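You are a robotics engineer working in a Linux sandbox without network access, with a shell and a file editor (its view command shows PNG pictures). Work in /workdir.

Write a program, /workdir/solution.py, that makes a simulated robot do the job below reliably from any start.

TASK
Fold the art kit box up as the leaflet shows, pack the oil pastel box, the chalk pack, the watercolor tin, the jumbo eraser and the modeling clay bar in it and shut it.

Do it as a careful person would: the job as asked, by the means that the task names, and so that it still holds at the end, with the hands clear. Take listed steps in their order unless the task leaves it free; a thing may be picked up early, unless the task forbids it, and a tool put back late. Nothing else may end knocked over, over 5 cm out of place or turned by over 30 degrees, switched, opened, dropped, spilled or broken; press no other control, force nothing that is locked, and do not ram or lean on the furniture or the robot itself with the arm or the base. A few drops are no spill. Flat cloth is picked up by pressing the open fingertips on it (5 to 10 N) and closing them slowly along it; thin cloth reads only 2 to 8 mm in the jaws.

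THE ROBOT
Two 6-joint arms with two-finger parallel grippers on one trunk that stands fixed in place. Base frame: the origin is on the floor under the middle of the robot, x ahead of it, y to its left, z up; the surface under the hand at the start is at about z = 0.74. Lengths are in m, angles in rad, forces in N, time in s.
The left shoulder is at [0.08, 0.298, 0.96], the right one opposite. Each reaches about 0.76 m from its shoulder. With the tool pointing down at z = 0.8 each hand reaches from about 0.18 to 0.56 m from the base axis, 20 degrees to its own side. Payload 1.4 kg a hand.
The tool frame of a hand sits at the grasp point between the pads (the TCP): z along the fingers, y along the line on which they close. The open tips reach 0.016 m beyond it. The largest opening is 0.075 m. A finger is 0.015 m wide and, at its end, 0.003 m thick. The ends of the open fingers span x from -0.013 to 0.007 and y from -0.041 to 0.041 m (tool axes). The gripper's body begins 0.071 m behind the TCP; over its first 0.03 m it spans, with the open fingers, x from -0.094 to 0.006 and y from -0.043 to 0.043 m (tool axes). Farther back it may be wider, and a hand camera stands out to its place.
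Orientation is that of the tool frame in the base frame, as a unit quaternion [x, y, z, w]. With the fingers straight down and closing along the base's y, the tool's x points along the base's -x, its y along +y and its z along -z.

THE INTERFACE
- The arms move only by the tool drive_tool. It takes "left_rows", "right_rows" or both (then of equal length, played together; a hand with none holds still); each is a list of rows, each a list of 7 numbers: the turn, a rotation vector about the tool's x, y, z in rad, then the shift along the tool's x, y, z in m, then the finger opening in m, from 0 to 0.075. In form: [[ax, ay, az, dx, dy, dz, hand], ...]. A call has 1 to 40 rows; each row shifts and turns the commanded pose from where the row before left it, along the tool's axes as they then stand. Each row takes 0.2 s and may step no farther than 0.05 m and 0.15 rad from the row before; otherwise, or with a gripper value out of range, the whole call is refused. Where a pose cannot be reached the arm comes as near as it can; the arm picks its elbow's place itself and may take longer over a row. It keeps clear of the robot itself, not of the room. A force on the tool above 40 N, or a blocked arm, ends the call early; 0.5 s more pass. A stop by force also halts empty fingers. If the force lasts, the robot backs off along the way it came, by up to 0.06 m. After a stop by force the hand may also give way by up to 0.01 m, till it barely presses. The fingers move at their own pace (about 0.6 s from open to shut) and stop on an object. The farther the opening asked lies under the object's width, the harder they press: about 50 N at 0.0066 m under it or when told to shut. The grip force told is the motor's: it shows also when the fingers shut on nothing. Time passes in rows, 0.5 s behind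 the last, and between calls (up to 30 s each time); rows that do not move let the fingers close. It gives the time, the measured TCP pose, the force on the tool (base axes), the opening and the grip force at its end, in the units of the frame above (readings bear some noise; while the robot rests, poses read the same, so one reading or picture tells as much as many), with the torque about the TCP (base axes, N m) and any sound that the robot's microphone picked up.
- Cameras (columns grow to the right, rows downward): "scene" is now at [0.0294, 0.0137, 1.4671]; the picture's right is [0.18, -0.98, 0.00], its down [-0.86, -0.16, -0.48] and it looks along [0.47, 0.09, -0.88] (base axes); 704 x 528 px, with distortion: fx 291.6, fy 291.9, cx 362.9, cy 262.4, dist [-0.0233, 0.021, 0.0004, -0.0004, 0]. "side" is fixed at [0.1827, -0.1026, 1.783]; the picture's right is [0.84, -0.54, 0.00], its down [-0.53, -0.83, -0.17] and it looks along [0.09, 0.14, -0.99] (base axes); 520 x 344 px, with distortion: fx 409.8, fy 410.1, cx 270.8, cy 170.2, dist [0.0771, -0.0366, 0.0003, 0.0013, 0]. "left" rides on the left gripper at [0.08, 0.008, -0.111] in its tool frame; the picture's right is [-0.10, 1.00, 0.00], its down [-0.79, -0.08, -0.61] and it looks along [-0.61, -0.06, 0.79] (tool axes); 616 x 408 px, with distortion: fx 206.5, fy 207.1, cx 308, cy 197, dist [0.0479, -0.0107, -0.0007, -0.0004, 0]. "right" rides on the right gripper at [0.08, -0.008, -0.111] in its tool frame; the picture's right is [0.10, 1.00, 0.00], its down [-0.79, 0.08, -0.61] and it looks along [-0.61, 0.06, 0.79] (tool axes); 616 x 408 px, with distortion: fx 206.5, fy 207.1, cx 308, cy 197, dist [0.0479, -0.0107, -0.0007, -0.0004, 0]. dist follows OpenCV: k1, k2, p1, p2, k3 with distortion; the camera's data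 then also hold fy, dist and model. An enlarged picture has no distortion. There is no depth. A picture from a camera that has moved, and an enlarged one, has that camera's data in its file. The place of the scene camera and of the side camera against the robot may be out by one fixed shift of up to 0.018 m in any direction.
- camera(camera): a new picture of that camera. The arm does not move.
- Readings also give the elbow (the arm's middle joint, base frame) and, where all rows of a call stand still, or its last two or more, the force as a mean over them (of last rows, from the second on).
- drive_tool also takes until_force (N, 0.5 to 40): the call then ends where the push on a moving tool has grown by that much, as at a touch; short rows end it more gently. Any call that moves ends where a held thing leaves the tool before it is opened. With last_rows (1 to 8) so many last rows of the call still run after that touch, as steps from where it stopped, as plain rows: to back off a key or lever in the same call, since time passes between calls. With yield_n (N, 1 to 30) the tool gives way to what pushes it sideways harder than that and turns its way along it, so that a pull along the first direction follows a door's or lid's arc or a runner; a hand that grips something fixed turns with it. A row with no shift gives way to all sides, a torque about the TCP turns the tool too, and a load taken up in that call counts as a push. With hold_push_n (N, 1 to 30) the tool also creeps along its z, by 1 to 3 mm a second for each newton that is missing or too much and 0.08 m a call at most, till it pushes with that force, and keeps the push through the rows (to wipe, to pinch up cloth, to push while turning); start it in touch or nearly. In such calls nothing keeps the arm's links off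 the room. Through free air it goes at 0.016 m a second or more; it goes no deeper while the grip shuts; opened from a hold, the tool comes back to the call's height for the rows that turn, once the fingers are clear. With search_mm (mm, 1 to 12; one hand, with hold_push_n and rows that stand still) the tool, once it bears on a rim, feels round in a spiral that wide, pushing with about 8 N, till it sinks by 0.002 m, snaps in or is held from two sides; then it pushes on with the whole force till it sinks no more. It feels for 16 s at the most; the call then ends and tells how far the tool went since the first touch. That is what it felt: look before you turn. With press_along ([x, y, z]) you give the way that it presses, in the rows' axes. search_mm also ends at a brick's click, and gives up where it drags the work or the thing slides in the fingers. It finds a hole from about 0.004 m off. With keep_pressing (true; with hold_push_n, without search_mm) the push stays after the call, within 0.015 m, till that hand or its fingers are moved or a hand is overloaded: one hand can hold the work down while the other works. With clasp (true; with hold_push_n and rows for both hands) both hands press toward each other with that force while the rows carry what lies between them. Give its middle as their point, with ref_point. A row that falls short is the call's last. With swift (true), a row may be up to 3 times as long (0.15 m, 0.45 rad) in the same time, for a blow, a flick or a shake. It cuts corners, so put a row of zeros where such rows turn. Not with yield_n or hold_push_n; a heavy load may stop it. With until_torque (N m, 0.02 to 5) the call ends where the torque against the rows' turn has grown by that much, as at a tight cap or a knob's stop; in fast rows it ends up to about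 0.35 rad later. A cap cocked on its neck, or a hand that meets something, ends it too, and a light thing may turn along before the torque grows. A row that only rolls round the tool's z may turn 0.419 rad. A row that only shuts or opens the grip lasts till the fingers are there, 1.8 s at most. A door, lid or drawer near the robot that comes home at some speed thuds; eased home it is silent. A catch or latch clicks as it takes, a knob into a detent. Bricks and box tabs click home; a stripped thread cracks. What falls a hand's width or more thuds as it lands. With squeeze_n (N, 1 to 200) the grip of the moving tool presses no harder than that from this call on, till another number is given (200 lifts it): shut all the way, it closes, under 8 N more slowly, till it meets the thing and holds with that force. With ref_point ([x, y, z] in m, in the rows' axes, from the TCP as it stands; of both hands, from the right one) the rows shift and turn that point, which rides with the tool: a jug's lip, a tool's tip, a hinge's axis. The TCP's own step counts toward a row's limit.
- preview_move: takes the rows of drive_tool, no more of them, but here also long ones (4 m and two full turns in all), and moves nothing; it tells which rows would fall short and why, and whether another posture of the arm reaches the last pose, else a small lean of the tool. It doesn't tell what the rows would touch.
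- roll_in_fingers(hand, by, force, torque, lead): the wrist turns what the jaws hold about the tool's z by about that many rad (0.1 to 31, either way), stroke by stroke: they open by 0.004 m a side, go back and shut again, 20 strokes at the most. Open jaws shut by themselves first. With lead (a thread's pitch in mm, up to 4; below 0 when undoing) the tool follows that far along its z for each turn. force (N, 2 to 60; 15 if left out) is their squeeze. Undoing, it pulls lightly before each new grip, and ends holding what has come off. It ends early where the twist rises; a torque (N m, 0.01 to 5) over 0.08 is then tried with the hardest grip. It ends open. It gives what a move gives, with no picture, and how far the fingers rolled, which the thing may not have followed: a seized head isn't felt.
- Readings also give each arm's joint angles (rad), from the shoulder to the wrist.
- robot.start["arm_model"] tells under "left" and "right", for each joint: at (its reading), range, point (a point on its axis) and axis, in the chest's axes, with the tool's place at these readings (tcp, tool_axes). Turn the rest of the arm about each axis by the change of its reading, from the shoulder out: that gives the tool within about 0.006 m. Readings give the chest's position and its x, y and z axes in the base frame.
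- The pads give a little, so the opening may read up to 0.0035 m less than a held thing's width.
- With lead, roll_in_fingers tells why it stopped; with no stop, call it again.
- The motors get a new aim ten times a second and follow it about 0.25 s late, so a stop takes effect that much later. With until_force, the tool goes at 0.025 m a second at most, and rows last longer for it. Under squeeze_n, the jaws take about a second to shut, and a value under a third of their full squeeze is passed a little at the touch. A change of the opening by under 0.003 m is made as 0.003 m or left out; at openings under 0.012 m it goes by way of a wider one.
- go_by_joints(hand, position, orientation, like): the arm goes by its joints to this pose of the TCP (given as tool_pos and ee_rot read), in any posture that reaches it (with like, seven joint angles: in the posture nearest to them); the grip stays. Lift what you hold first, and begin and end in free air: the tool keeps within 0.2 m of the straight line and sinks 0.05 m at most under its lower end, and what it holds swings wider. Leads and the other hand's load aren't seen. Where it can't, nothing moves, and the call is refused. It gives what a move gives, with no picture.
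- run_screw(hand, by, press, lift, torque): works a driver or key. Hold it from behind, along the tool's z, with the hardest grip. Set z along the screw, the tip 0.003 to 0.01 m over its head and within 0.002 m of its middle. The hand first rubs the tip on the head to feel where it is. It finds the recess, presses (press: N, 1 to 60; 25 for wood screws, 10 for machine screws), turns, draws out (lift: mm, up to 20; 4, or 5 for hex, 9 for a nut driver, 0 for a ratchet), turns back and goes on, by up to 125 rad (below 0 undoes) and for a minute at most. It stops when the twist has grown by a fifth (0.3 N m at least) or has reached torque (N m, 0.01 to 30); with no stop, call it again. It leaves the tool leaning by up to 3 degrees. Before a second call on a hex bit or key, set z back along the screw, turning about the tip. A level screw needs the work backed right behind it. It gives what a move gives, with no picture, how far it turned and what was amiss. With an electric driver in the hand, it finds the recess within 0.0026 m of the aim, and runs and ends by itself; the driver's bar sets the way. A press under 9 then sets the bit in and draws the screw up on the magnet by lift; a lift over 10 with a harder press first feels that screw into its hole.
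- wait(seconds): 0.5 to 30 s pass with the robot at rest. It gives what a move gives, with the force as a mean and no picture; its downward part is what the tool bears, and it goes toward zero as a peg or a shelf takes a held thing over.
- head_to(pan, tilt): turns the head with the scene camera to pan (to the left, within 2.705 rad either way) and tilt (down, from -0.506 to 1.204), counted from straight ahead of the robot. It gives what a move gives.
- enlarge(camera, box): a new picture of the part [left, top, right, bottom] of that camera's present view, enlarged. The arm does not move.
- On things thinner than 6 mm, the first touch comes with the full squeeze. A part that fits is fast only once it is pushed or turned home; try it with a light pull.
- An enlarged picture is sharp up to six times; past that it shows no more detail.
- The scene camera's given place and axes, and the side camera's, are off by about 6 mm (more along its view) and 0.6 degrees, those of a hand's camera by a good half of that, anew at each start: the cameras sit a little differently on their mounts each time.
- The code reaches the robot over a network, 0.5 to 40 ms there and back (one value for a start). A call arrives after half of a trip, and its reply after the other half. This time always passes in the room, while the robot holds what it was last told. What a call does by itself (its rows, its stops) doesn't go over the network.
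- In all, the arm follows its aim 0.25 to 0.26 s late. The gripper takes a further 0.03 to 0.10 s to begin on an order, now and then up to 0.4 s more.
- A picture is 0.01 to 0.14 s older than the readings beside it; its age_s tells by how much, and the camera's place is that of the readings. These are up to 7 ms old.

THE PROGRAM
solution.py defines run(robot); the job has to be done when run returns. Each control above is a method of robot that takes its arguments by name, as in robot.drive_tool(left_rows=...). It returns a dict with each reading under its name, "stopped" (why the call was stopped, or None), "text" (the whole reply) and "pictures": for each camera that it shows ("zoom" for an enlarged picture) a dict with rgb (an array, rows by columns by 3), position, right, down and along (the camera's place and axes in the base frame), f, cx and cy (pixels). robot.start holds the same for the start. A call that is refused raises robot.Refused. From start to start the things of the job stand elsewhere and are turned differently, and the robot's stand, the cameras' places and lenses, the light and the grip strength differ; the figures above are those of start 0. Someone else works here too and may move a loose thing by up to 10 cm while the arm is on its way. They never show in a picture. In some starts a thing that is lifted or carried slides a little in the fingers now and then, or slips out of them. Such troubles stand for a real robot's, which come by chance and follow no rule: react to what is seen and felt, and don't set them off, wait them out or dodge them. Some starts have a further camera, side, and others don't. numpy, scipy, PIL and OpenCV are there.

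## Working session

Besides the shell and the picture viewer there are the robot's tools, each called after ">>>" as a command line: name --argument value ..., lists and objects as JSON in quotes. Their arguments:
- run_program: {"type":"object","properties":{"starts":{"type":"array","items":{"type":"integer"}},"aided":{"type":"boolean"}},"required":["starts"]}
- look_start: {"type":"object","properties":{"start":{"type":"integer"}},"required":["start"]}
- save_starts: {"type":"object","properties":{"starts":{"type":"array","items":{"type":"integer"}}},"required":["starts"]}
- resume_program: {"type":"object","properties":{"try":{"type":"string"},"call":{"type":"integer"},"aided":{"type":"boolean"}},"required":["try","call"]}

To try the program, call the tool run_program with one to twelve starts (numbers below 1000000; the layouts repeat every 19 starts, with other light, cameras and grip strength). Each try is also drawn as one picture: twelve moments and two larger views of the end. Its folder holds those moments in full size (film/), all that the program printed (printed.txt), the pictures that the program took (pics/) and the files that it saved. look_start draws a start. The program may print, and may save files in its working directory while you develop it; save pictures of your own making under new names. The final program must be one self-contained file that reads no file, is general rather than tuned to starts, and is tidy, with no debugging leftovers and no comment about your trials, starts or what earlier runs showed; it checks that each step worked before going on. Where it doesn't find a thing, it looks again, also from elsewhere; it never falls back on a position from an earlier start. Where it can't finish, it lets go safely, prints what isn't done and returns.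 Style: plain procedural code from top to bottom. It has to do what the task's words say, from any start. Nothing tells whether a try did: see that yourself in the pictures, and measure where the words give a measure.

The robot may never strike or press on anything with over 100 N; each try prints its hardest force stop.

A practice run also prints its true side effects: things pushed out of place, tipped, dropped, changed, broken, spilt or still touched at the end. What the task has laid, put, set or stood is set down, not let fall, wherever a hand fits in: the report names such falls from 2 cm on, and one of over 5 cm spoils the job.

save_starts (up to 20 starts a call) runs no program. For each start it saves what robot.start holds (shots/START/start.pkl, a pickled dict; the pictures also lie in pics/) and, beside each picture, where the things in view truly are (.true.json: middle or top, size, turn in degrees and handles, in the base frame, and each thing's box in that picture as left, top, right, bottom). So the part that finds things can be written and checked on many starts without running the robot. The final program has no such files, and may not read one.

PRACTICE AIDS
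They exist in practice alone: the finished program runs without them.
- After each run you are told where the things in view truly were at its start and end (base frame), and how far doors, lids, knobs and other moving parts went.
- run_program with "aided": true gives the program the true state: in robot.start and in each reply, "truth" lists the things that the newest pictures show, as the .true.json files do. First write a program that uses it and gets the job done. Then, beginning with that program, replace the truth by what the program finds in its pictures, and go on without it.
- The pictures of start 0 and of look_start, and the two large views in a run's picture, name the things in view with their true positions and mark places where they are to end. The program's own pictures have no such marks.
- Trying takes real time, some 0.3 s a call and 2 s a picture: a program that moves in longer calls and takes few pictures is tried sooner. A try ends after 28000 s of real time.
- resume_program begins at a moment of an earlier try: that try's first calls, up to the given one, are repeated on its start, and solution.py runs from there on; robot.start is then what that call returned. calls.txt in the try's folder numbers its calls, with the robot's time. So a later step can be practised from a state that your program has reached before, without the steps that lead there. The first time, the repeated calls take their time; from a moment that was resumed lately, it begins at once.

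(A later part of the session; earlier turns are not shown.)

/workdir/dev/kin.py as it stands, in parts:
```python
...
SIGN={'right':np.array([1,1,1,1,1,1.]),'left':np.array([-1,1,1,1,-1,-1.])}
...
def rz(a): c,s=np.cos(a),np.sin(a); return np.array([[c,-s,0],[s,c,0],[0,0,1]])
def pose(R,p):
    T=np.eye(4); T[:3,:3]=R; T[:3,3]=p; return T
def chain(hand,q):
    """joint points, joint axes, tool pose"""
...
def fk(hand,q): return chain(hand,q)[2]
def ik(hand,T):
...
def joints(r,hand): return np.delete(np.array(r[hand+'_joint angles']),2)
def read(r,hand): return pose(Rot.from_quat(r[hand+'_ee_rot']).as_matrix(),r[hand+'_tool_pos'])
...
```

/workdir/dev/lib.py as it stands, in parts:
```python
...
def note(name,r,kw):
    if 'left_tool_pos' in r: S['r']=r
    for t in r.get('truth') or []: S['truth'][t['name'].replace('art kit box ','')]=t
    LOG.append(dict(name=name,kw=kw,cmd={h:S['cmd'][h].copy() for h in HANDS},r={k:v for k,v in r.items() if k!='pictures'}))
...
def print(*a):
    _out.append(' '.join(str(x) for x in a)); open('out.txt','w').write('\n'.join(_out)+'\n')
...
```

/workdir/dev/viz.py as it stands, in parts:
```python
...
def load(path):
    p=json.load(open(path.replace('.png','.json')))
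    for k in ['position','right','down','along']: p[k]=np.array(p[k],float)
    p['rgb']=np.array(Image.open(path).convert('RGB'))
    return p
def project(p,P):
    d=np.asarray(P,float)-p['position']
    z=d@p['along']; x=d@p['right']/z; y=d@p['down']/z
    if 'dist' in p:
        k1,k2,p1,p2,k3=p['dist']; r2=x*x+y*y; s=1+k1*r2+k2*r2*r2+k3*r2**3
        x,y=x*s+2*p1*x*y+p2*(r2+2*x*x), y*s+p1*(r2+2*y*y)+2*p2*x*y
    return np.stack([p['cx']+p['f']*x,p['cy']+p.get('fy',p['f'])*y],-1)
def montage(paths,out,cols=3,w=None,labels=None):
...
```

>>> run_program --starts '[9,7,2]' --aided true

```text
start 9: the program ran to its end; ended at 78 s after 62 calls; force stops 0; side effects: none; picture: runs/004_start9/film.png
truly, at the start (base frame, m): art kit box middle [0.394, -0.123, 0.741], turned 172.0 degrees; oil pastel box middle [0.494, 0.243, 0.754], turned -76.0 degrees; art kit box inside top [0.394, -0.125, 0.743], turned 172.0 degrees; chalk pack middle [0.416, 0.239, 0.755], turned -80.0 degrees; watercolor tin middle [0.347, 0.213, 0.753], turned -76.0 degrees; jumbo eraser middle [0.281, 0.212, 0.754], turned -80.0 degrees; modeling clay bar middle [0.227, 0.188, 0.755], turned -76.0 degrees; art kit box right side middle [0.257, -0.105, 0.741], turned to 0.0 degrees (shut 90.0, open 0.0); art kit box right front ear middle [0.273, 0.012, 0.741], turned to -0.0 degrees (shut 90.0, open 0.0); art kit box front wall middle [0.41, -0.006, 0.741], turned to -0.0 degrees (shut 90.0, open 0.0); art kit box wall top middle [0.414, 0.024, 0.741], turned to -0.0 degrees (shut 90.0, open 0.0); supplies mat middle [0.366, 0.223, 0.742], turned -78.0 degrees; art kit box right back ear middle [0.242, -0.221, 0.741], turned to 0.0 degrees (shut 90.0, open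 0.0); art kit box inner wall middle [0.418, 0.053, 0.741], turned to -0.0 degrees (shut 90.0, open 0.0); art kit box back wall middle [0.378, -0.24, 0.741], turned to -0.0 degrees (shut 90.0, open 0.0); art kit box left front ear middle [0.546, -0.025, 0.741], turned to -0.0 degrees (shut 90.0, open 0.0)
truly, at the end (base frame, m): art kit box middle [0.394, -0.123, 0.741], turned 172.0 degrees; oil pastel box middle [0.494, 0.243, 0.754], turned -76.0 degrees; art kit box inside top [0.394, -0.125, 0.743], turned 172.0 degrees; chalk pack middle [0.416, 0.239, 0.755], turned -80.0 degrees; watercolor tin middle [0.347, 0.213, 0.753], turned -76.0 degrees; jumbo eraser middle [0.281, 0.212, 0.754], turned -80.0 degrees; modeling clay bar middle [0.227, 0.188, 0.755], turned -76.0 degrees; art kit box lid flap middle [0.349, -0.46, 0.741], turned to 0.0 degrees (shut 90.0, open 0.0); art kit box right lid wing middle [0.236, -0.339, 0.741], turned to 0.0 degrees (shut 90.0, open 0.0); art kit box lid middle [0.363, -0.352, 0.741], turned to 0.0 degrees (shut 90.0, open 0.0); supplies mat middle [0.366, 0.223, 0.742], turned -78.0 degrees; art kit box left lid wing middle [0.49, -0.373, 0.741], turned to 0.0 degrees (shut 90.0, open 0.0); art kit box right back ear middle [0.242, -0.221, 0.741], turned to 0.0 degrees (shut 90.0, open 0.0); art kit box back wall middle [0.378, -0.24, 0.741], turned to -0.0 degrees (shut 90.0, open 0.0); art kit box left back ear middle [0.515, -0.258, 0.741], turned to 0.0 degrees (shut 90.0, open 0.0); art kit box inner wall middle [0.418, 0.053, 0.741], turned to -0.0 degrees (shut 90.0, open 0.0)
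truly, parts that move: art kit box right side turns from 90 (shut) to 0 (open) degrees: 0 at the start, 0 to 0 on the way, 0 at the end; art kit box right front ear turns from 90 (shut) to 0 (open) degrees: -0 at the start, -0 to -0 on the way, -0 at the end; art kit box front wall turns from 90 (shut) to 0 (open) degrees: -0 at the start, -0 to -0 on the way, -0 at the end; art kit box wall top turns from 90 (shut) to 0 (open) degrees: -0 at the start, -0 to -0 on the way, -0 at the end; art kit box right back ear turns from 90 (shut) to 0 (open) degrees: 0 at the start, 0 to 0 on the way, 0 at the end; art kit box inner wall turns from 90 (shut) to 0 (open) degrees: -0 at the start, -0 to -0 on the way, -0 at the end; art kit box back wall turns from 90 (shut) to 0 (open) degrees: -0 at the start, -0 to -0 on the way, -0 at the end; art kit box left front ear turns from 90 (shut) to 0 (open) degrees: -0 at the start, -0 to -0 on the way, -0 at the end

start 7: the program ran to its end; ended at 89 s after 62 calls; force stops 0; side effects: none; picture: runs/004_start7/film.png
truly, at the start (base frame, m): art kit box middle [0.371, -0.05, 0.741], turned -178.0 degrees; oil pastel box middle [0.512, 0.25, 0.754], turned -88.0 degrees; art kit box inside top [0.371, -0.052, 0.743], turned -178.0 degrees; chalk pack middle [0.434, 0.262, 0.755], turned -92.0 degrees; watercolor tin middle [0.361, 0.25, 0.753], turned -88.0 degrees; jumbo eraser middle [0.297, 0.263, 0.754], turned -92.0 degrees; modeling clay bar middle [0.239, 0.251, 0.755], turned -88.0 degrees; art kit box right side middle [0.232, -0.054, 0.741], turned to 0.0 degrees (shut 90.0, open 0.0); art kit box right front ear middle [0.229, 0.063, 0.741], turned to -0.0 degrees (shut 90.0, open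 0.0); art kit box front wall middle [0.367, 0.068, 0.741], turned to -0.0 degrees (shut 90.0, open 0.0); art kit box wall top middle [0.366, 0.098, 0.741], turned to -0.0 degrees (shut 90.0, open 0.0); art kit box inner wall middle [0.365, 0.127, 0.741], turned to -0.0 degrees (shut 90.0, open 0.0); art kit box right back ear middle [0.236, -0.172, 0.741], turned to 0.0 degrees (shut 90.0, open 0.0); art kit box back wall middle [0.374, -0.168, 0.741], turned to -0.0 degrees (shut 90.0, open 0.0); supplies mat middle [0.382, 0.256, 0.742], turned -90.0 degrees; art kit box left front ear middle [0.505, 0.072, 0.741], turned to -0.0 degrees (shut 90.0, open 0.0)
truly, at the end (base frame, m): art kit box middle [0.371, -0.05, 0.741], turned -178.0 degrees; oil pastel box middle [0.512, 0.25, 0.754], turned -88.0 degrees; art kit box inside top [0.371, -0.052, 0.743], turned -178.0 degrees; chalk pack middle [0.434, 0.262, 0.755], turned -92.0 degrees; watercolor tin middle [0.361, 0.25, 0.753], turned -88.0 degrees; jumbo eraser middle [0.297, 0.263, 0.754], turned -92.0 degrees; modeling clay bar middle [0.239, 0.251, 0.755], turned -88.0 degrees; art kit box lid flap middle [0.381, -0.39, 0.741], turned to 0.0 degrees (shut 90.0, open 0.0); supplies mat middle [0.382, 0.256, 0.742], turned -90.0 degrees; art kit box right lid wing middle [0.25, -0.288, 0.741], turned to 0.0 degrees (shut 90.0, open 0.0); art kit box lid middle [0.378, -0.281, 0.741], turned to 0.0 degrees (shut 90.0, open 0.0); art kit box inner wall middle [0.365, 0.127, 0.741], turned to -0.0 degrees (shut 90.0, open 0.0); art kit box wall top middle [0.366, 0.098, 0.741], turned to -0.0 degrees (shut 90.0, open 0.0); art kit box left lid wing middle [0.505, -0.281, 0.741], turned to 0.0 degrees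 (shut 90.0, open 0.0); art kit box right front ear middle [0.229, 0.063, 0.741], turned to -0.0 degrees (shut 90.0, open 0.0); art kit box front wall middle [0.367, 0.068, 0.741], turned to -0.0 degrees (shut 90.0, open 0.0)
truly, parts that move: art kit box right side turns from 90 (shut) to 0 (open) degrees: 0 at the start, 0 to 0 on the way, 0 at the end; art kit box right front ear turns from 90 (shut) to 0 (open) degrees: -0 at the start, -0 to -0 on the way, -0 at the end; art kit box front wall turns from 90 (shut) to 0 (open) degrees: -0 at the start, -0 to -0 on the way, -0 at the end; art kit box wall top turns from 90 (shut) to 0 (open) degrees: -0 at the start, -0 to -0 on the way, -0 at the end; art kit box inner wall turns from 90 (shut) to 0 (open) degrees: -0 at the start, -0 to -0 on the way, -0 at the end; art kit box right back ear turns from 90 (shut) to 0 (open) degrees: 0 at the start, 0 to 0 on the way, 0 at the end; art kit box back wall turns from 90 (shut) to 0 (open) degrees: -0 at the start, -0 to -0 on the way, -0 at the end; art kit box left front ear turns from 90 (shut) to 0 (open) degrees: -0 at the start, -0 to -0 on the way, -0 at the end

start 2: the program ran to its end; ended at 68 s after 62 calls; force stops 0; side effects: none; picture: runs/004_start2/film.png
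truly, at the start (base frame, m): art kit box middle [0.451, -0.14, 0.741], turned 152.0 degrees; oil pastel box middle [0.543, 0.159, 0.754], turned -87.0 degrees; art kit box inside top [0.45, -0.142, 0.743], turned 152.0 degrees; chalk pack middle [0.465, 0.17, 0.755], turned -91.0 degrees; watercolor tin middle [0.392, 0.156, 0.753], turned -87.0 degrees; jumbo eraser middle [0.328, 0.167, 0.754], turned -91.0 degrees; modeling clay bar middle [0.27, 0.154, 0.755], turned -87.0 degrees; art kit box right side middle [0.329, -0.076, 0.741], turned to 0.0 degrees (shut 90.0, open 0.0); art kit box right back ear middle [0.274, -0.18, 0.741], turned to 0.0 degrees (shut 90.0, open 0.0); art kit box right front ear middle [0.384, 0.028, 0.741], turned to -0.0 degrees (shut 90.0, open 0.0); art kit box back wall middle [0.396, -0.245, 0.741], turned to -0.0 degrees (shut 90.0, open 0.0); art kit box right lid wing middle [0.228, -0.288, 0.741], turned to 0.0 degrees (shut 90.0, open 0.0); art kit box front wall middle [0.506, -0.036, 0.741], turned to -0.0 degrees (shut 90.0, open 0.0); supplies mat middle [0.413, 0.163, 0.742], turned -89.0 degrees; art kit box wall top middle [0.52, -0.009, 0.741], turned to -0.0 degrees (shut 90.0, open 0.0); art kit box lid middle [0.343, -0.345, 0.741], turned to 0.0 degrees (shut 90.0, open 0.0)
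truly, at the end (base frame, m): art kit box middle [0.451, -0.14, 0.741], turned 152.0 degrees; oil pastel box middle [0.543, 0.159, 0.754], turned -87.0 degrees; art kit box inside top [0.45, -0.142, 0.743], turned 152.0 degrees; chalk pack middle [0.465, 0.17, 0.755], turned -91.0 degrees; watercolor tin middle [0.392, 0.156, 0.753], turned -87.0 degrees; jumbo eraser middle [0.328, 0.167, 0.754], turned -91.0 degrees; modeling clay bar middle [0.27, 0.154, 0.755], turned -87.0 degrees; art kit box lid flap middle [0.292, -0.441, 0.741], turned to 0.0 degrees (shut 90.0, open 0.0); art kit box lid middle [0.343, -0.345, 0.741], turned to 0.0 degrees (shut 90.0, open 0.0); art kit box left lid wing middle [0.454, -0.408, 0.741], turned to 0.0 degrees (shut 90.0, open 0.0); art kit box right lid wing middle [0.228, -0.288, 0.741], turned to 0.0 degrees (shut 90.0, open 0.0); supplies mat middle [0.413, 0.163, 0.742], turned -89.0 degrees; art kit box back wall middle [0.396, -0.245, 0.741], turned to -0.0 degrees (shut 90.0, open 0.0); art kit box left back ear middle [0.518, -0.309, 0.741], turned to 0.0 degrees (shut 90.0, open 0.0); art kit box right back ear middle [0.274, -0.18, 0.741], turned to 0.0 degrees (shut 90.0, open 0.0); art kit box right front ear middle [0.384, 0.028, 0.741], turned to -0.0 degrees (shut 90.0, open 0.0)
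truly, parts that move: art kit box right side turns from 90 (shut) to 0 (open) degrees: 0 at the start, 0 to 0 on the way, 0 at the end; art kit box right back ear turns from 90 (shut) to 0 (open) degrees: 0 at the start, 0 to 0 on the way, 0 at the end; art kit box right front ear turns from 90 (shut) to 0 (open) degrees: -0 at the start, -0 to -0 on the way, -0 at the end; art kit box back wall turns from 90 (shut) to 0 (open) degrees: -0 at the start, -0 to -0 on the way, -0 at the end; art kit box right lid wing turns from 90 (shut) to 0 (open) degrees: 0 at the start, 0 to 0 on the way, 0 at the end; art kit box front wall turns from 90 (shut) to 0 (open) degrees: -0 at the start, -0 to -0 on the way, -0 at the end; art kit box wall top turns from 90 (shut) to 0 (open) degrees: -0 at the start, -0 to -0 on the way, -0 at the end; art kit box lid turns from 90 (shut) to 0 (open) degrees: 0 at the start, 0 to 0 on the way, 0 at the end
```

```bash
cd /workdir; ls -d runs/*; R=$(ls -d runs/* | tail -1); tail -5 $R/out.txt
```

```text
runs/002_start9
runs/003_start9
runs/004_start2
runs/004_start7
runs/004_start9
55 t=66.6  l p=[0.345  0.0441 0.8528] err=[ 0.4  1.3 -1.1] rot=[ 0.2  0.4 -0.2] F=[5.2, -1.0, -2.2] w=0.0751
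57 t=71.5  l p=[0.3664 0.0071 0.8534] err=[ 2.1 -2.1  4.8] rot=[-1.1 -0.1  1. ] F=[1.2, -0.2, 0.7] w=0.0751
59 t=75.3  l p=[ 0.3793 -0.0551  0.8769] err=[-1.7  1.5  3. ] rot=[-0.3 -0.1 -0. ] F=[-4.8, 7.6, -1.5] w=0.0751
61 t=76.6  l p=[ 0.4286 -0.0245  0.8488] err=[-2.2  1.  -6.6] rot=[0.8 0.7 1. ] F=[2.4, -2.8, -2.2] w=0.0751
62 t=78.0 park l p=[0.2831 0.4025 0.9691] err=[ 3.1  2.5 -0.9] rot=[1.1 0.3 0.1] F=[5.6, 0.5, 1.1] w=0.0751
```

```bash
cd /workdir; cat > dev/fitcam.py <<'E'
import sys; sys.path.insert(0,'/workdir/dev')
from viz import *; from kin import *
from scipy.optimize import least_squares
from scipy.ndimage import map_coordinates, gaussian_filter
HALF=np.array([(0,201),(44,201),(45.5,204),(76.5,204),(78,201),(105.5,201),(108.5,151.1),(108.5,144.7),(112,144.7),(112,91.6),
 None or (np.nan,np.nan),(114.5,92),(114.5,147),(152,147),(162.5,127),(162.5,88.2),(164.5,88.2),(164.5,-88.2),(162.5,-88.2),(162.5,-127),(152,-147),(114.5,-147),(114.5,-92),
 (np.nan,np.nan),(107,-151),(117,-154),(127,-161),(139,-177),(151.5,-200),(151.5,-293),(107,-310),(107,-317.5),(102,-317.5),(90.5,-362),(0,-362)])/1000
def outline(step=0.006):
    P=[];N=[];K=[]
    for k,(a,b) in enumerate(zip(HALF[:-1],HALF[1:])):
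        L=np.linalg.norm(b-a)
        if not L>0.008 or k in (11,21): continue
        n=int(L/step); t=(b-a)/L
        for s in (np.arange(n)+0.5)/n:
            for m in (1,-1):
                P.append((a+s*(b-a))*[m,1]); N.append(np.array([-t[1],t[0]])*[m,1]); K.append(k)
    return np.array(P),np.array(N),np.array(K)
def camT(p): return pose(Rot.from_matrix(np.column_stack([p['right'],p['down'],p['along']])).as_matrix(),p['position'])
def withT(p,T): return {**p,'right':T[:3,0],'down':T[:3,1],'along':T[:3,2],'position':T[:3,3]}
def nudge(x,T,c): 
    R=Rot.from_rotvec(x[:3]).as_matrix(); return pose(R,c+x[3:]-R@c)@T
def fit(p,B,T0=None,coarse=True,mask=None):
    P,N,K=outline(); g=cv2.GaussianBlur(np.log(p['rgb'].astype(np.float32).mean(2)+20),(0,0),0.8); H,W=g.shape
    P3=(B@np.c_[P,np.full(len(P),0.003),np.ones(len(P))].T).T[:,:3]; N3=np.c_[N,np.zeros(len(P))]@B[:3,:3].T
    T=camT(p) if T0 is None else T0
    see=np.einsum('ij,ij->i',N3,T[:3,3]-P3)>0
    def pr(T):
        q=withT(p,T); a=project(q,P3); t=project(q,P3+0.001*np.cross([0,0,1],N3))-a; b=project(q,P3+0.001*N3)-a
        n=np.c_[t[:,1],-t[:,0]]; n/=np.linalg.norm(n,axis=1)[:,None]; n*=np.sign((n*b).sum(1))[:,None]
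        d=(P3-T[:3,3])@T[:3,:3]
        ok=(d[:,2]>0.03)&(np.abs(d[:,0]/d[:,2])<1.6)&(np.abs(d[:,1]/d[:,2])<1.2)&(a[:,0]>5)&(a[:,0]<W-5)&(a[:,1]>5)&(a[:,1]<H-5)
        if mask is not None: ok&=~mask[np.clip(a[:,1],0,H-1).astype(int),np.clip(a[:,0],0,W-1).astype(int)]
        return a,n,ok
    def samp(im,a): return map_coordinates(im,[a[...,1]-0.5,a[...,0]-0.5],order=1,mode='nearest')
    if coarse:
        g2=cv2.GaussianBlur(g,(0,0),2.0); best=(-1e9,T)
        for az in np.radians([-4,-2,0,2,4]):
            for ax in np.radians(np.arange(-7,7.1,1)):
                for ay in np.radians(np.arange(-7,7.1,1)):
                    T1=T@pose(Rot.from_rotvec([ax,ay,az]).as_matrix(),[0,0,0]); a,n,ok=pr(T1)
                    s=np.clip(samp(g2,a-3*n)-samp(g2,a+3*n),-0.1,0.4)[ok].sum()
                    if s>best[0]: best=(s,T1)
        T=best[1]
    for rad in ([14,10,7,4,3,2.5] if coarse else [12,8,5,3,2.5]):
        a,n,ok=pr(T); s=np.arange(-rad-1,rad+1.01,0.25)
        prof=samp(np.exp(g),a[:,None]+s[None,:,None]*n[:,None]); d=(prof[:,:-4]-prof[:,4:]); s=s[2:-2]
        dl=d/(prof[:,:-4]+prof[:,4:])*2
        j=(d*np.exp(-0.5*(s/rad)**2)).argmax(1); i=np.arange(len(j)); ok&=(dl[i,j]>0.06)&(j>0)&(j<len(s)-1)
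        jj=np.clip(j,1,len(s)-2); off=0.5*(d[i,jj-1]-d[i,jj+1])/(d[i,jj-1]-2*d[i,jj]+d[i,jj+1]-1e-9)
        m=a+(s[j]+0.25*np.clip(off,-1,1))[:,None]*n
        Q=P3-np.outer(see,[0,0,SIDE])
        def res(x): return ((project(withT(p,nudge(x,T,T[:3,3])),Q[ok])-m[ok])*n[ok]).sum(1)
        sol=least_squares(res,np.zeros(6),loss='cauchy',f_scale=max(0.4,rad/6)); r=res(sol.x); T=nudge(sol.x,T,T[:3,3])
    cov=np.linalg.inv(sol.jac.T@sol.jac+1e-9*np.eye(6))*0.3**2
    return T,dict(ok=ok,r=r,m=m,K=K,see=see,cov=cov,P=P)
SIDE=0.0
def handmask(h):
    m=np.zeros((408,616),np.uint8)
    poly=np.array([(262,168),(245,172),(150,262),(148,300),(200,408),(440,408),(448,290),(425,235),(366,180),(352,180),(356,295),(255,290)])
    if h=='left': poly=poly*[-1,1]+[616,0]
    cv2.fillPoly(m,[poly.astype(np.int32)],1); return cv2.dilate(m,np.ones((13,13)))>0
def draw(p,T,B,inf):
    im=cv2.resize(p['rgb'],None,fx=2,fy=2,interpolation=cv2.INTER_CUBIC); P=inf['P']
    a=project(withT(p,T),(B@np.c_[P,np.full(len(P),0.003),np.ones(len(P))].T).T[:,:3])
    for q,o in zip(a,inf['ok']):
        if np.abs(q).max()<3000: cv2.circle(im,(int(q[0]*2),int(q[1]*2)),1,(0,255,0) if o else (255,0,0),-1)
    return im
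def trueframe(log):
    T={}
    for e in log:
        for t in e['r'].get('truth') or []: T[t['name'].replace('art kit box ','')]=t
    ref={'art kit box':(0,0),'lid':(0,-231.2),'front wall':(0,118.1),'back wall':(0,-118.2),'inner wall':(0,177.3),'right side':(-137.9,0),'left side':(137.9,0),'left front ear':(137.9,117.5),'right front ear':(-137.9,117.5),'left back ear':(137.9,-117.5),'right back ear':(-137.9,-117.5),'lid flap':(0,-339.7),'wall top':(0,147.9)}
    a=np.array([ref[k] for k in ref if k in T])/1000; b=np.array([T[k]['centre'][:2] for k in ref if k in T])
    za=(a-a.mean(0))@[1,1j]; zb=(b-b.mean(0))@[1,1j]; ang=np.angle((zb*za.conj()).sum()); R=rz(ang)
    return pose(R,[*(b.mean(0)-R[:2,:2]@a.mean(0)),0.74])
if __name__=='__main__':
    np.set_printoptions(precision=2,suppress=True,linewidth=200)
    for run in sys.argv[1:]:
        log=pickle.load(open(run+'/log.pkl','rb')); B=trueframe(log)
        files=sorted(f for f in glob.glob(run+'/pics/*.png') if '000_' not in f); ents=[e for e in log if e['name'] in('camera','enlarge')]
        out=[]; ims=[]; last=None; k=0
        for i,e in enumerate(log):
            if 'left_tool_pos' in e['r']: last=e['r']
            if e['name'] not in ('camera','enlarge'): continue
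            f=files[k]; k+=1; p=load(f); h=f.split('_')[-1][:-4]
            T,inf=fit(p,B,mask=handmask(h) if h in SIGN else None,coarse=h!='zoom'); T0=camT(p)
            print(h[0],inf['ok'].sum(),(np.abs(inf['r'])<1).sum(),np.round(np.median(np.abs(inf['r'])),2),(T[:3,3]-T0[:3,3])*1000,np.degrees(Rot.from_matrix(T[:3,:3]@T0[:3,:3].T).as_rotvec()),np.sqrt(np.diag(inf['cov']))[3:]*1000)
            out.append(dict(h=h,T=T,T0=T0,r=last,cov=inf['cov'],inf=inf,i=i,f=f)); ims.append(draw(p,T,B,inf))
        pickle.dump(out,open(run+'/fits.pkl','wb')); montage(ims[1:5],'/tmp/a.png',2,w=900)
E
python3 dev/fitcam.py runs/004_start9
```

```text
s 290 290 0.18 [-11.48 -11.66   3.42] [ 0.26 -0.53  0.27] [0.8  1.22 0.71]
z 290 282 0.23 [ -9.53 -12.3    4.8 ] [ 0.28 -0.38  0.3 ] [0.38 0.65 0.37]
r 121 121 0.18 [-2.62  1.23 -4.45] [-0.53 -2.22 -0.66] [0.63 1.05 1.19]
r 145 142 0.27 [-1.29  9.25  2.84] [-0.18 -2.3   0.27] [0.64 0.3  0.11]
r 151 149 0.2 [-1.29  4.53  4.84] [-1.31 -2.34  0.11] [0.51 0.18 0.21]
r 165 159 0.23 [-0.48  3.4   0.8 ] [-0.78 -1.94 -0.18] [0.78 0.33 0.3 ]
r 164 154 0.24 [-2.08  3.59 -0.8 ] [-0.9  -2.16 -0.33] [0.22 0.17 0.21]
r 133 129 0.23 [1.65 7.02 7.96] [-0.97 -1.68 -0.06] [0.66 0.28 0.37]
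r 90 90 0.1 [-4.4   4.58  1.68] [ 0.11 -2.62 -0.02] [1.27 0.69 0.53]
r 100 100 0.15 [-3.47  2.41 -5.48] [-0.77 -2.24 -0.03] [0.41 1.22 1.15]
r 163 161 0.23 [-3.79  6.07  5.25] [-0.26 -2.33 -0.21] [0.45 0.31 0.39]
r 151 141 0.19 [-0.23  6.06  5.26] [-0.54 -2.09  0.03] [0.46 0.17 0.23]
r 156 139 0.19 [-2.38  1.35 -2.62] [-1.23 -1.54 -0.64] [0.29 0.29 0.25]
r 103 96 0.22 [-7.04  3.07 -3.01] [-1.78 -1.27  0.58] [1.16 0.51 0.18]
r 78 78 0.15 [-6.97  3.92 -2.13] [-1.57 -1.29 -0.19] [2.92 0.76 1.58]
r 134 127 0.22 [-0.61 -0.86 -1.65] [-0.41 -2.02 -0.16] [0.53 0.67 0.31]
l 108 105 0.26 [ 3.94 -1.89  2.87] [-0.53  1.01  1.77] [0.68 0.91 0.53]
l 98 97 0.21 [ 2.78  6.11 -2.76] [-0.66  1.25  1.29] [0.62 0.35 0.31]
l 167 167 0.16 [-2.44  5.31 -1.17] [-0.19  0.54 -0.12] [0.37 0.29 0.18]
l 195 180 0.23 [-1.7   1.08  0.12] [-0.48  0.08  0.85] [0.22 0.24 0.18]
l 204 197 0.18 [-2.25  4.02 -2.84] [-0.19  0.67  0.43] [0.19 0.22 0.27]
l 98 97 0.18 [-2.33  2.79  2.91] [-1.01 -0.11  0.76] [0.91 0.62 0.3 ]
l 123 123 0.19 [-0.83  6.17 -2.21] [-0.69  0.51  0.28] [0.44 1.02 0.46]
l 138 131 0.23 [-0.77  3.89 -0.65] [-0.35  0.48  0.55] [0.67 0.76 0.42]
l 113 107 0.24 [ 2.25 -0.79  3.  ] [-0.68  0.52  1.37] [0.64 0.69 0.53]
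l 116 116 0.16 [4.04 5.51 4.03] [-0.97  0.96  0.96] [0.47 0.38 0.16]
l 110 110 0.16 [-3.69  6.8   6.91] [-0.92  0.82 -0.05] [0.49 0.36 0.62]
l 171 171 0.2 [-1.03  6.02 -0.56] [-0.53  0.51  0.46] [0.3  0.12 0.22]
l 111 105 0.19 [-1.85  0.7  -1.39] [-0.73  0.3   0.98] [0.54 1.07 0.56]
l 123 123 0.14 [-3.81  6.96 -2.1 ] [-0.79 -0.02 -0.34] [0.4  0.82 0.91]
```

View /tmp/a.png

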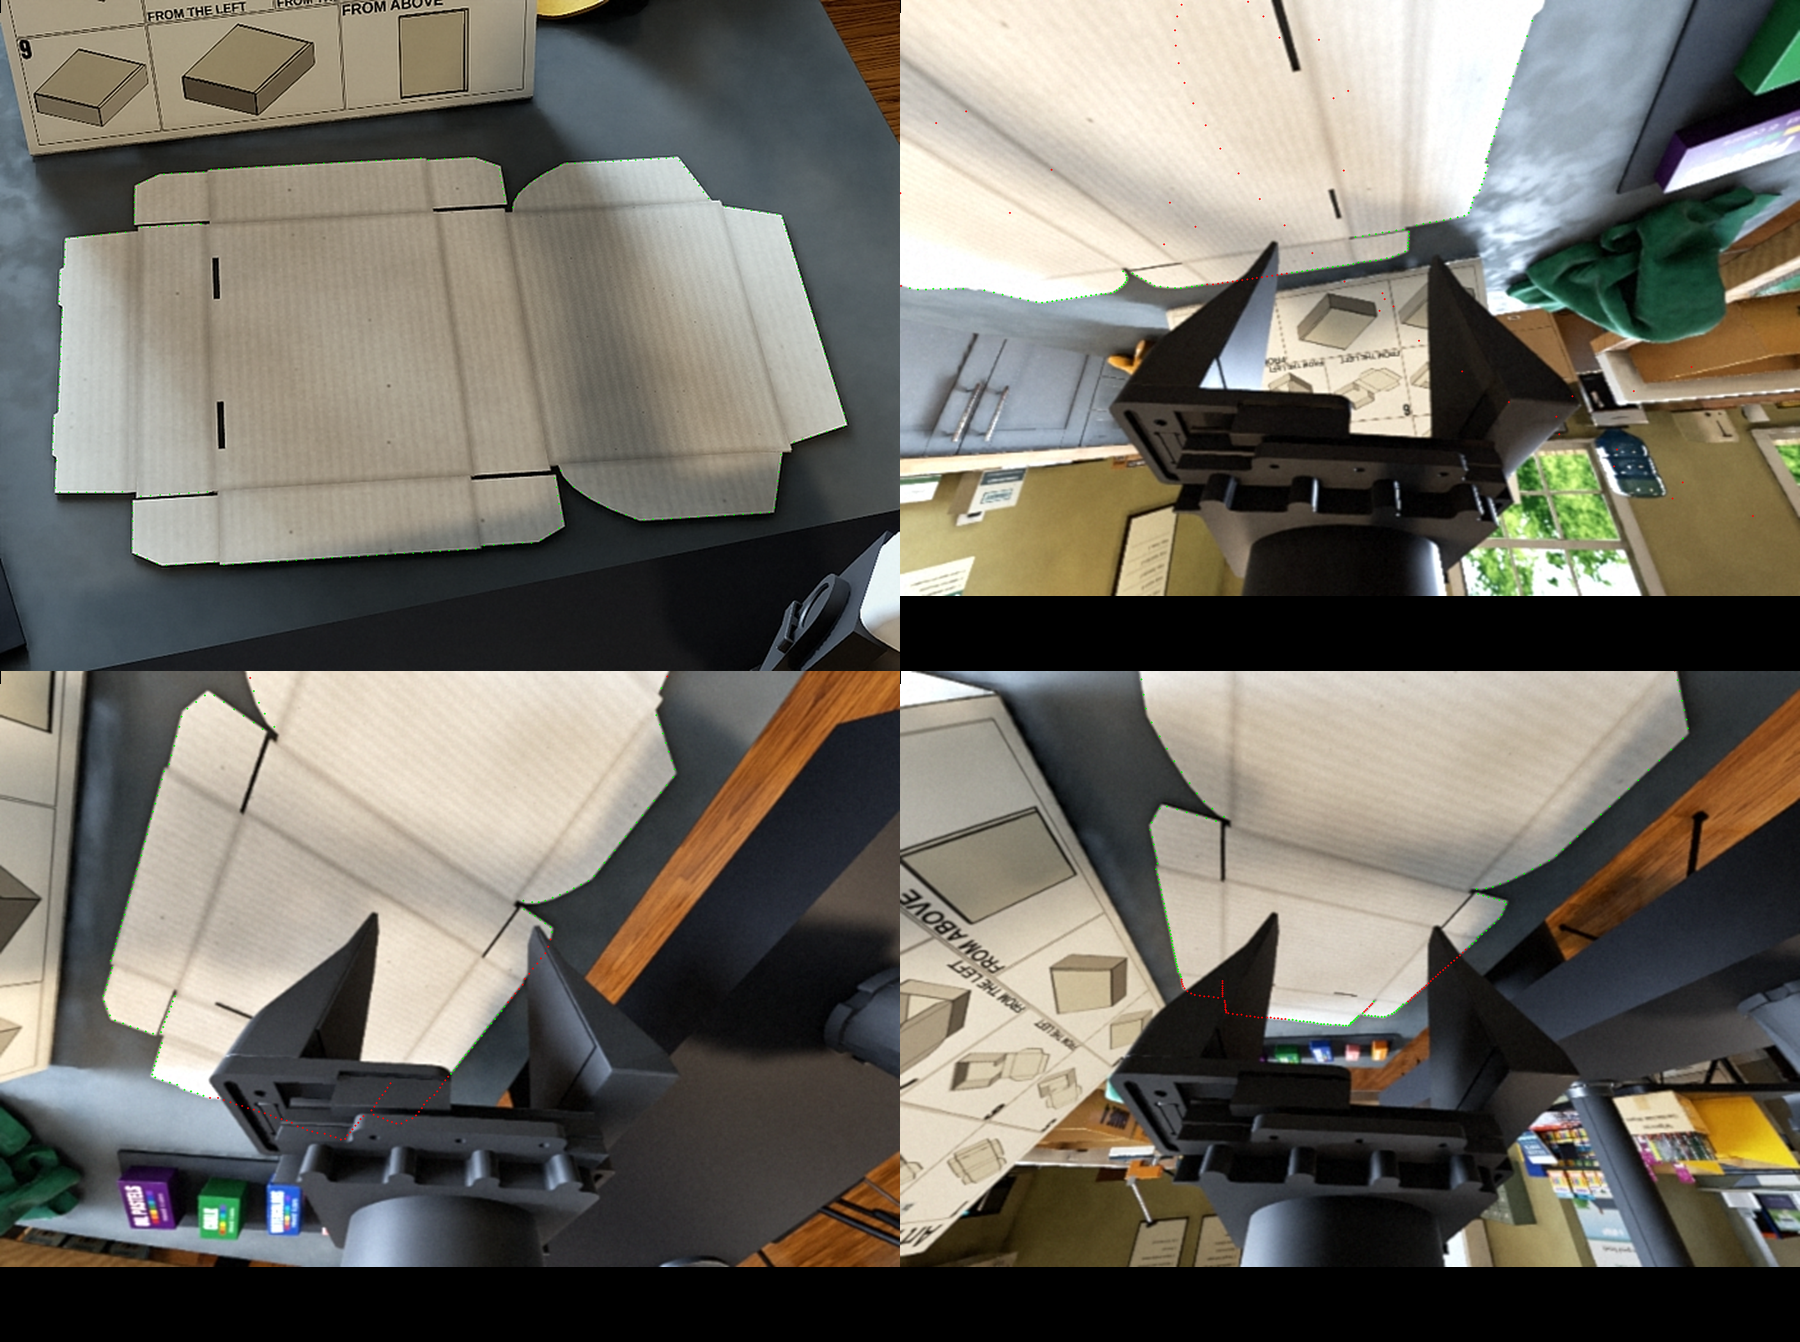

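```bash
cd /workdir; python3 dev/fitcam.py runs/004_start7 runs/004_start2 > /tmp/o.txt; awk '{print $1,$2,$3,$4}' /tmp/o.txt | tr '\n' ';'; echo; cat > dev/armfit.py <<'E'
import sys; sys.path.insert(0,'/workdir/dev')
from fitcam import *
np.set_printoptions(precision=2,suppress=True,linewidth=200)
def grav(h,q):
    pts,ax,T=chain(h,q)
    ms=[(1.24,(pts[1]+pts[2])/2,2),(0.85,(pts[2]+pts[3])/2,3),(0.46,(pts[3]+pts[4])/2,4),(0.35,pts[4],5),(0.65,(T@[-0.044,0,-0.09,1])[:3],6)]
    return np.array([sum(m*np.cross(c-pts[j],[0,0,-9.81])@ax[j] for m,c,k in ms if j<k) for j in range(6)])
def model(h,x,e,use):
    q=joints(e['r'],h); g=grav(h,q)
    dq=x[:6]+x[12:18]*g*use[0]+x[18:24]*np.tanh(g/0.2)*use[1]+use[2]*x[24:30]*e['dir']+use[3]*(x[30:36]*np.sin(q)+x[36:42]*np.cos(q))
    X=np.linalg.inv(read(e['r'],h))@e['T0']
    return fk(h,q+dq)@np.linalg.inv(fk(h,q))@read(e['r'],h)@pose(Rot.from_rotvec(x[6:9]).as_matrix(),x[9:12])@X
if __name__=='__main__':
  for run in sys.argv[1:]:
    F=pickle.load(open(run+'/fits.pkl','rb')); log=pickle.load(open(run+'/log.pkl','rb'))
    for h in SIGN:
        E=[e for e in F if e['h']==h]
        for e in E:
            d=ik(h,log[e['i']]['cmd'][h])-joints(e['r'],h); e['dir']=np.tanh(d/0.003)
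        for use in [(0,0,0,0),(1,0,0,0),(1,1,0,0),(1,0,1,0),(1,0,0,1)]:
            def errs(x):
                o=[]
                for e in E:
                    M=model(h,x,e,use); o.append(np.r_[Rot.from_matrix(M[:3,:3]@e['T'][:3,:3].T).as_rotvec(),M[:3,3]-e['T'][:3,3]])
                return np.array(o)
            Ls=[np.linalg.inv(np.linalg.cholesky(e['cov']*2+np.diag([0.001]*3+[0.0003]*3)**2)) for e in E]
            pr=np.r_[[0.04]*6,[0.007]*3,[0.004]*3,[0.02]*6,[0.02]*6,[0.02]*6,[0.02]*12]
            sol=least_squares(lambda x:np.r_[np.concatenate([L@r for L,r in zip(Ls,errs(x))]),x/pr],np.zeros(42)); x=sol.x; r=errs(x)
            print(run[-7:],h,use,'cost',round(sol.cost),'rms deg',np.degrees(r[:,:3].std(0)),'mm',r[:,3:].std(0)*1000)
            if use in[(1,0,0,0),(1,1,0,0),(1,0,1,0)]: print('      off',np.degrees(x[:6]),'he',np.degrees(x[6:9]),x[9:12]*1000,'comp',np.degrees(x[12:18]),np.degrees(x[18:24] if use[1] else x[24:30]))
E
python3 dev/armfit.py runs/004_start9 runs/004_start7 runs/004_start2
```

```text
s 288 288 0.19;z 290 277 0.23;r 125 125 0.17;r 132 125 0.23;r 138 138 0.25;r 155 149 0.21;r 101 93 0.17;r 140 132 0.23;r 131 126 0.18;r 99 99 0.19;r 138 134 0.22;r 131 126 0.19;r 129 118 0.14;r 105 101 0.21;r 120 117 0.18;r 126 123 0.17;l 113 110 0.15;l 138 135 0.17;l 160 154 0.21;l 117 111 0.25;l 105 105 0.23;l 128 126 0.14;l 164 161 0.18;l 176 175 0.15;l 101 90 0.19;l 103 103 0.12;l 172 170 0.17;l 213 201 0.21;l 171 170 0.17;l 93 93 0.14;s 279 276 0.2;z 287 273 0.23;r 143 141 0.19;r 174 166 0.19;r 114 105 0.3;r 160 151 0.23;r 73 71 0.14;r 101 92 0.17;r 137 134 0.14;r 104 103 0.2;r 153 146 0.2;r 98 92 0.18;r 91 90 0.11;r 132 124 0.24;r 138 132 0.19;r 110 108 0.2;l 137 137 0.12;l 116 114 0.16;l 105 105 0.14;l 101 97 0.17;l 88 88 0.11;l 171 161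 0.17;l 131 131 0.17;l 107 104 0.19;l 112 111 0.21;l 99 99 0.14;l 154 145 0.19;l 111 111 0.18;l 92 92 0.11;l 134 134 0.18;
_start9 right (0, 0, 0, 0) cost 511 rms deg [0.25 0.31 0.19] mm [2.03 2.54 1.86]
_start9 right (1, 0, 0, 0) cost 322 rms deg [0.27 0.35 0.18] mm [1.92 2.36 1.53]
      off [ 0.9  -1.57  0.9  -1.99  1.32  0.81] he [ 0.29 -0.17  0.04] [-2.6  -3.25 -2.25] comp [ 0.    0.12  0.11  0.49 -0.37  0.  ] [0. 0. 0. 0. 0. 0.]
_start9 right (1, 1, 0, 0) cost 314 rms deg [0.28 0.33 0.18] mm [1.94 2.35 1.56]
      off [ 0.9  -1.15  0.35 -2.04  1.32  0.82] he [ 0.28 -0.19  0.04] [-2.69 -3.24 -2.59] comp [ 0.    0.1   0.23 -0.62 -0.02 -0.  ] [ 0.   -0.29  0.09  0.36 -0.1   0.  ]
_start9 right (1, 0, 1, 0) cost 277 rms deg [0.28 0.33 0.12] mm [1.96 2.26 1.42]
      off [ 0.94 -1.45  0.67 -2.11  1.35  0.88] he [ 0.26 -0.2   0.02] [-2.46 -3.02 -2.86] comp [ 0.    0.11  0.18  0.38 -0.67 -0.  ] [-0.15 -0.12 -0.09 -0.09 -0.02 -0.02]
_start9 right (1, 0, 0, 1) cost 290 rms deg [0.25 0.3  0.18] mm [1.81 2.22 1.59]
_start9 left (0, 0, 0, 0) cost 426 rms deg [0.19 0.41 0.39] mm [2.05 1.65 1.88]
_start9 left (1, 0, 0, 0) cost 360 rms deg [0.19 0.43 0.39] mm [2.01 1.65 1.64]
      off [-0.57 -1.33  0.92 -1.23 -0.94  0.31] he [-0.13  0.02  0.01] [ 1.54  0.15 -2.24] comp [-0.    0.08  0.14  0.51 -0.16  0.  ] [0. 0. 0. 0. 0. 0.]
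_start9 left (1, 1, 0, 0) cost 359 rms deg [0.19 0.42 0.39] mm [2.01 1.64 1.67]
      off [-0.57 -1.05  0.87 -1.24 -0.94  0.31] he [-0.13  0.02  0.01] [ 1.54  0.19 -2.26] comp [ 0.    0.07  0.11  0.26 -0.23  0.  ] [-0.   -0.26  0.22  0.15  0.02  0.  ]
_start9 left (1, 0, 1, 0) cost 316 rms deg [0.19 0.4  0.37] mm [1.79 1.55 1.54]
      off [-0.56 -1.29  0.91 -1.19 -0.97  0.29] he [-0.12  0.04 -0.03] [ 1.47  0.32 -3.07] comp [-0.    0.09  0.1   0.52 -0.53  0.  ] [-0.13 -0.04  0.03  0.03 -0.11 -0.02]
_start9 left (1, 0, 0, 1) cost 275 rms deg [0.2  0.39 0.36] mm [2.06 1.64 1.3 ]
_start7 right (0, 0, 0, 0) cost 451 rms deg [0.24 0.26 0.19] mm [1.68 1.31 1.82]
_start7 right (1, 0, 0, 0) cost 286 rms deg [0.21 0.31 0.2 ] mm [1.32 1.53 1.51]
      off [ 0.24 -1.57  0.66 -2.    0.05  1.32] he [-0.03  0.22  0.03] [-5.64 -0.22 -2.94] comp [0.   0.11 0.19 0.53 0.15 0.  ] [0. 0. 0. 0. 0. 0.]
_start7 right (1, 1, 0, 0) cost 254 rms deg [0.21 0.27 0.2 ] mm [1.44 1.54 1.5 ]
      off [ 0.26 -1.15  0.26 -2.11  0.09  1.36] he [-0.1   0.2   0.02] [-5.84 -0.1  -3.39] comp [-0.    0.1   0.28 -0.96  1.03 -0.  ] [-0.   -0.29  0.07  0.58 -0.24  0.  ]
_start7 right (1, 0, 1, 0) cost 259 rms deg [0.22 0.29 0.14] mm [1.3  1.39 1.41]
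      off [ 0.25 -1.3   0.42 -2.1   0.07  1.34] he [-0.07  0.2   0.02] [-5.25 -0.04 -3.89] comp [-0.    0.1   0.24  0.38  0.22  0.  ] [-0.14 -0.02 -0.01 -0.05 -0.   -0.05]
_start7 right (1, 0, 0, 1) cost 233 rms deg [0.21 0.26 0.17] mm [1.2  1.51 1.74]
_start7 left (0, 0, 0, 0) cost 296 rms deg [0.22 0.37 0.21] mm [1.81 0.76 1.01]
_start7 left (1, 0, 0, 0) cost 243 rms deg [0.17 0.31 0.21] mm [1.55 0.65 1.08]
      off [ 0.32  0.55  0.47  0.57  0.38 -5.01] he [ 0.09 -0.11  0.22] [4.44 1.05 0.7 ] comp [ 0.    0.04 -0.36  1.02  0.72  0.  ] [0. 0. 0. 0. 0. 0.]
_start7 left (1, 1, 0, 0) cost 240 rms deg [0.17 0.3  0.21] mm [1.58 0.65 1.09]
      off [ 0.32  0.46  0.52  0.56  0.38 -5.01] he [ 0.07 -0.11  0.21] [4.46 1.1  0.56] comp [-0.    0.03 -0.39  0.56  0.65  0.  ] [-0.    0.11  0.13  0.21  0.01  0.  ]
_start7 left (1, 0, 1, 0) cost 160 rms deg [0.16 0.29 0.15] mm [1.35 0.71 1.01]
      off [ 0.34  0.26 -0.04  0.66  0.35 -5.06] he [ 0.14 -0.1   0.22] [4.27 1.07 1.31] comp [ 0.    0.06 -0.26  0.93  1.24 -0.  ] [-0.07 -0.03  0.07 -0.07  0.09 -0.13]
_start7 left (1, 0, 0, 1) cost 146 rms deg [0.19 0.25 0.16] mm [1.36 0.82 0.84]
_start2 right (0, 0, 0, 0) cost 413 rms deg [0.32 0.19 0.16] mm [1.78 1.4  1.21]
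_start2 right (1, 0, 0, 0) cost 279 rms deg [0.32 0.2  0.16] mm [1.76 1.3  1.05]
      off [ 0.27  0.76 -2.02  2.13  1.34 -0.54] he [0.05 0.27 0.07] [-3.88 -0.34  4.49] comp [ 0.   -0.02  0.1   0.93 -0.12  0.  ] [0. 0. 0. 0. 0. 0.]
_start2 right (1, 1, 0, 0) cost 268 rms deg [0.31 0.2  0.16] mm [1.71 1.29 1.03]
      off [ 0.28  0.71 -1.87  2.05  1.34 -0.52] he [0.03 0.24 0.07] [-3.96 -0.37  4.1 ] comp [ 0.   -0.03  0.19  0.11  2.92  0.  ] [-0.    0.18 -0.47  0.27 -0.8   0.  ]
_start2 right (1, 0, 1, 0) cost 235 rms deg [0.33 0.24 0.15] mm [1.6  1.27 0.97]
      off [ 0.36  0.76 -2.2   2.09  1.39 -0.45] he [-0.    0.26  0.06] [-3.85 -0.34  4.33] comp [-0.   -0.02  0.16  0.73  0.29 -0.  ] [-0.06  0.01  0.06 -0.1   0.11 -0.02]
_start2 right (1, 0, 0, 1) cost 236 rms deg [0.29 0.2  0.18] mm [1.69 1.26 0.98]
_start2 left (0, 0, 0, 0) cost 296 rms deg [0.2  0.43 0.24] mm [2.16 2.11 2.56]
_start2 left (1, 0, 0, 0) cost 252 rms deg [0.15 0.49 0.23] mm [2.13 1.9  2.5 ]
      off [-0.56  0.05 -0.95 -0.03 -1.03  2.03] he [-0.26  0.2  -0.06] [-1.29 -0.69 -3.14] comp [-0.   -0.01  0.38 -0.1   1.53  0.  ] [0. 0. 0. 0. 0. 0.]
_start2 left (1, 1, 0, 0) cost 252 rms deg [0.15 0.49 0.23] mm [2.13 1.9  2.5 ]
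      off [-0.56  0.06 -0.82  0.19 -1.03  2.03] he [-0.26  0.21 -0.06] [-1.28 -0.72 -3.13] comp [ 0.   -0.01  0.39  0.02  1.49 -0.  ] [ 0.    0.01 -0.2  -0.3   0.01  0.  ]
_start2 left (1, 0, 1, 0) cost 230 rms deg [0.15 0.5  0.19] mm [2.14 1.79 2.48]
      off [-0.55  0.02 -1.09 -0.03 -1.04  2.04] he [-0.27  0.18 -0.03] [-1.37 -0.74 -2.86] comp [ 0.   -0.01  0.42 -0.1   1.52  0.  ] [-0.07  0.01  0.   -0.02  0.   -0.11]
_start2 left (1, 0, 0, 1) cost 188 rms deg [0.19 0.48 0.21] mm [2.37 1.49 2.37]
```

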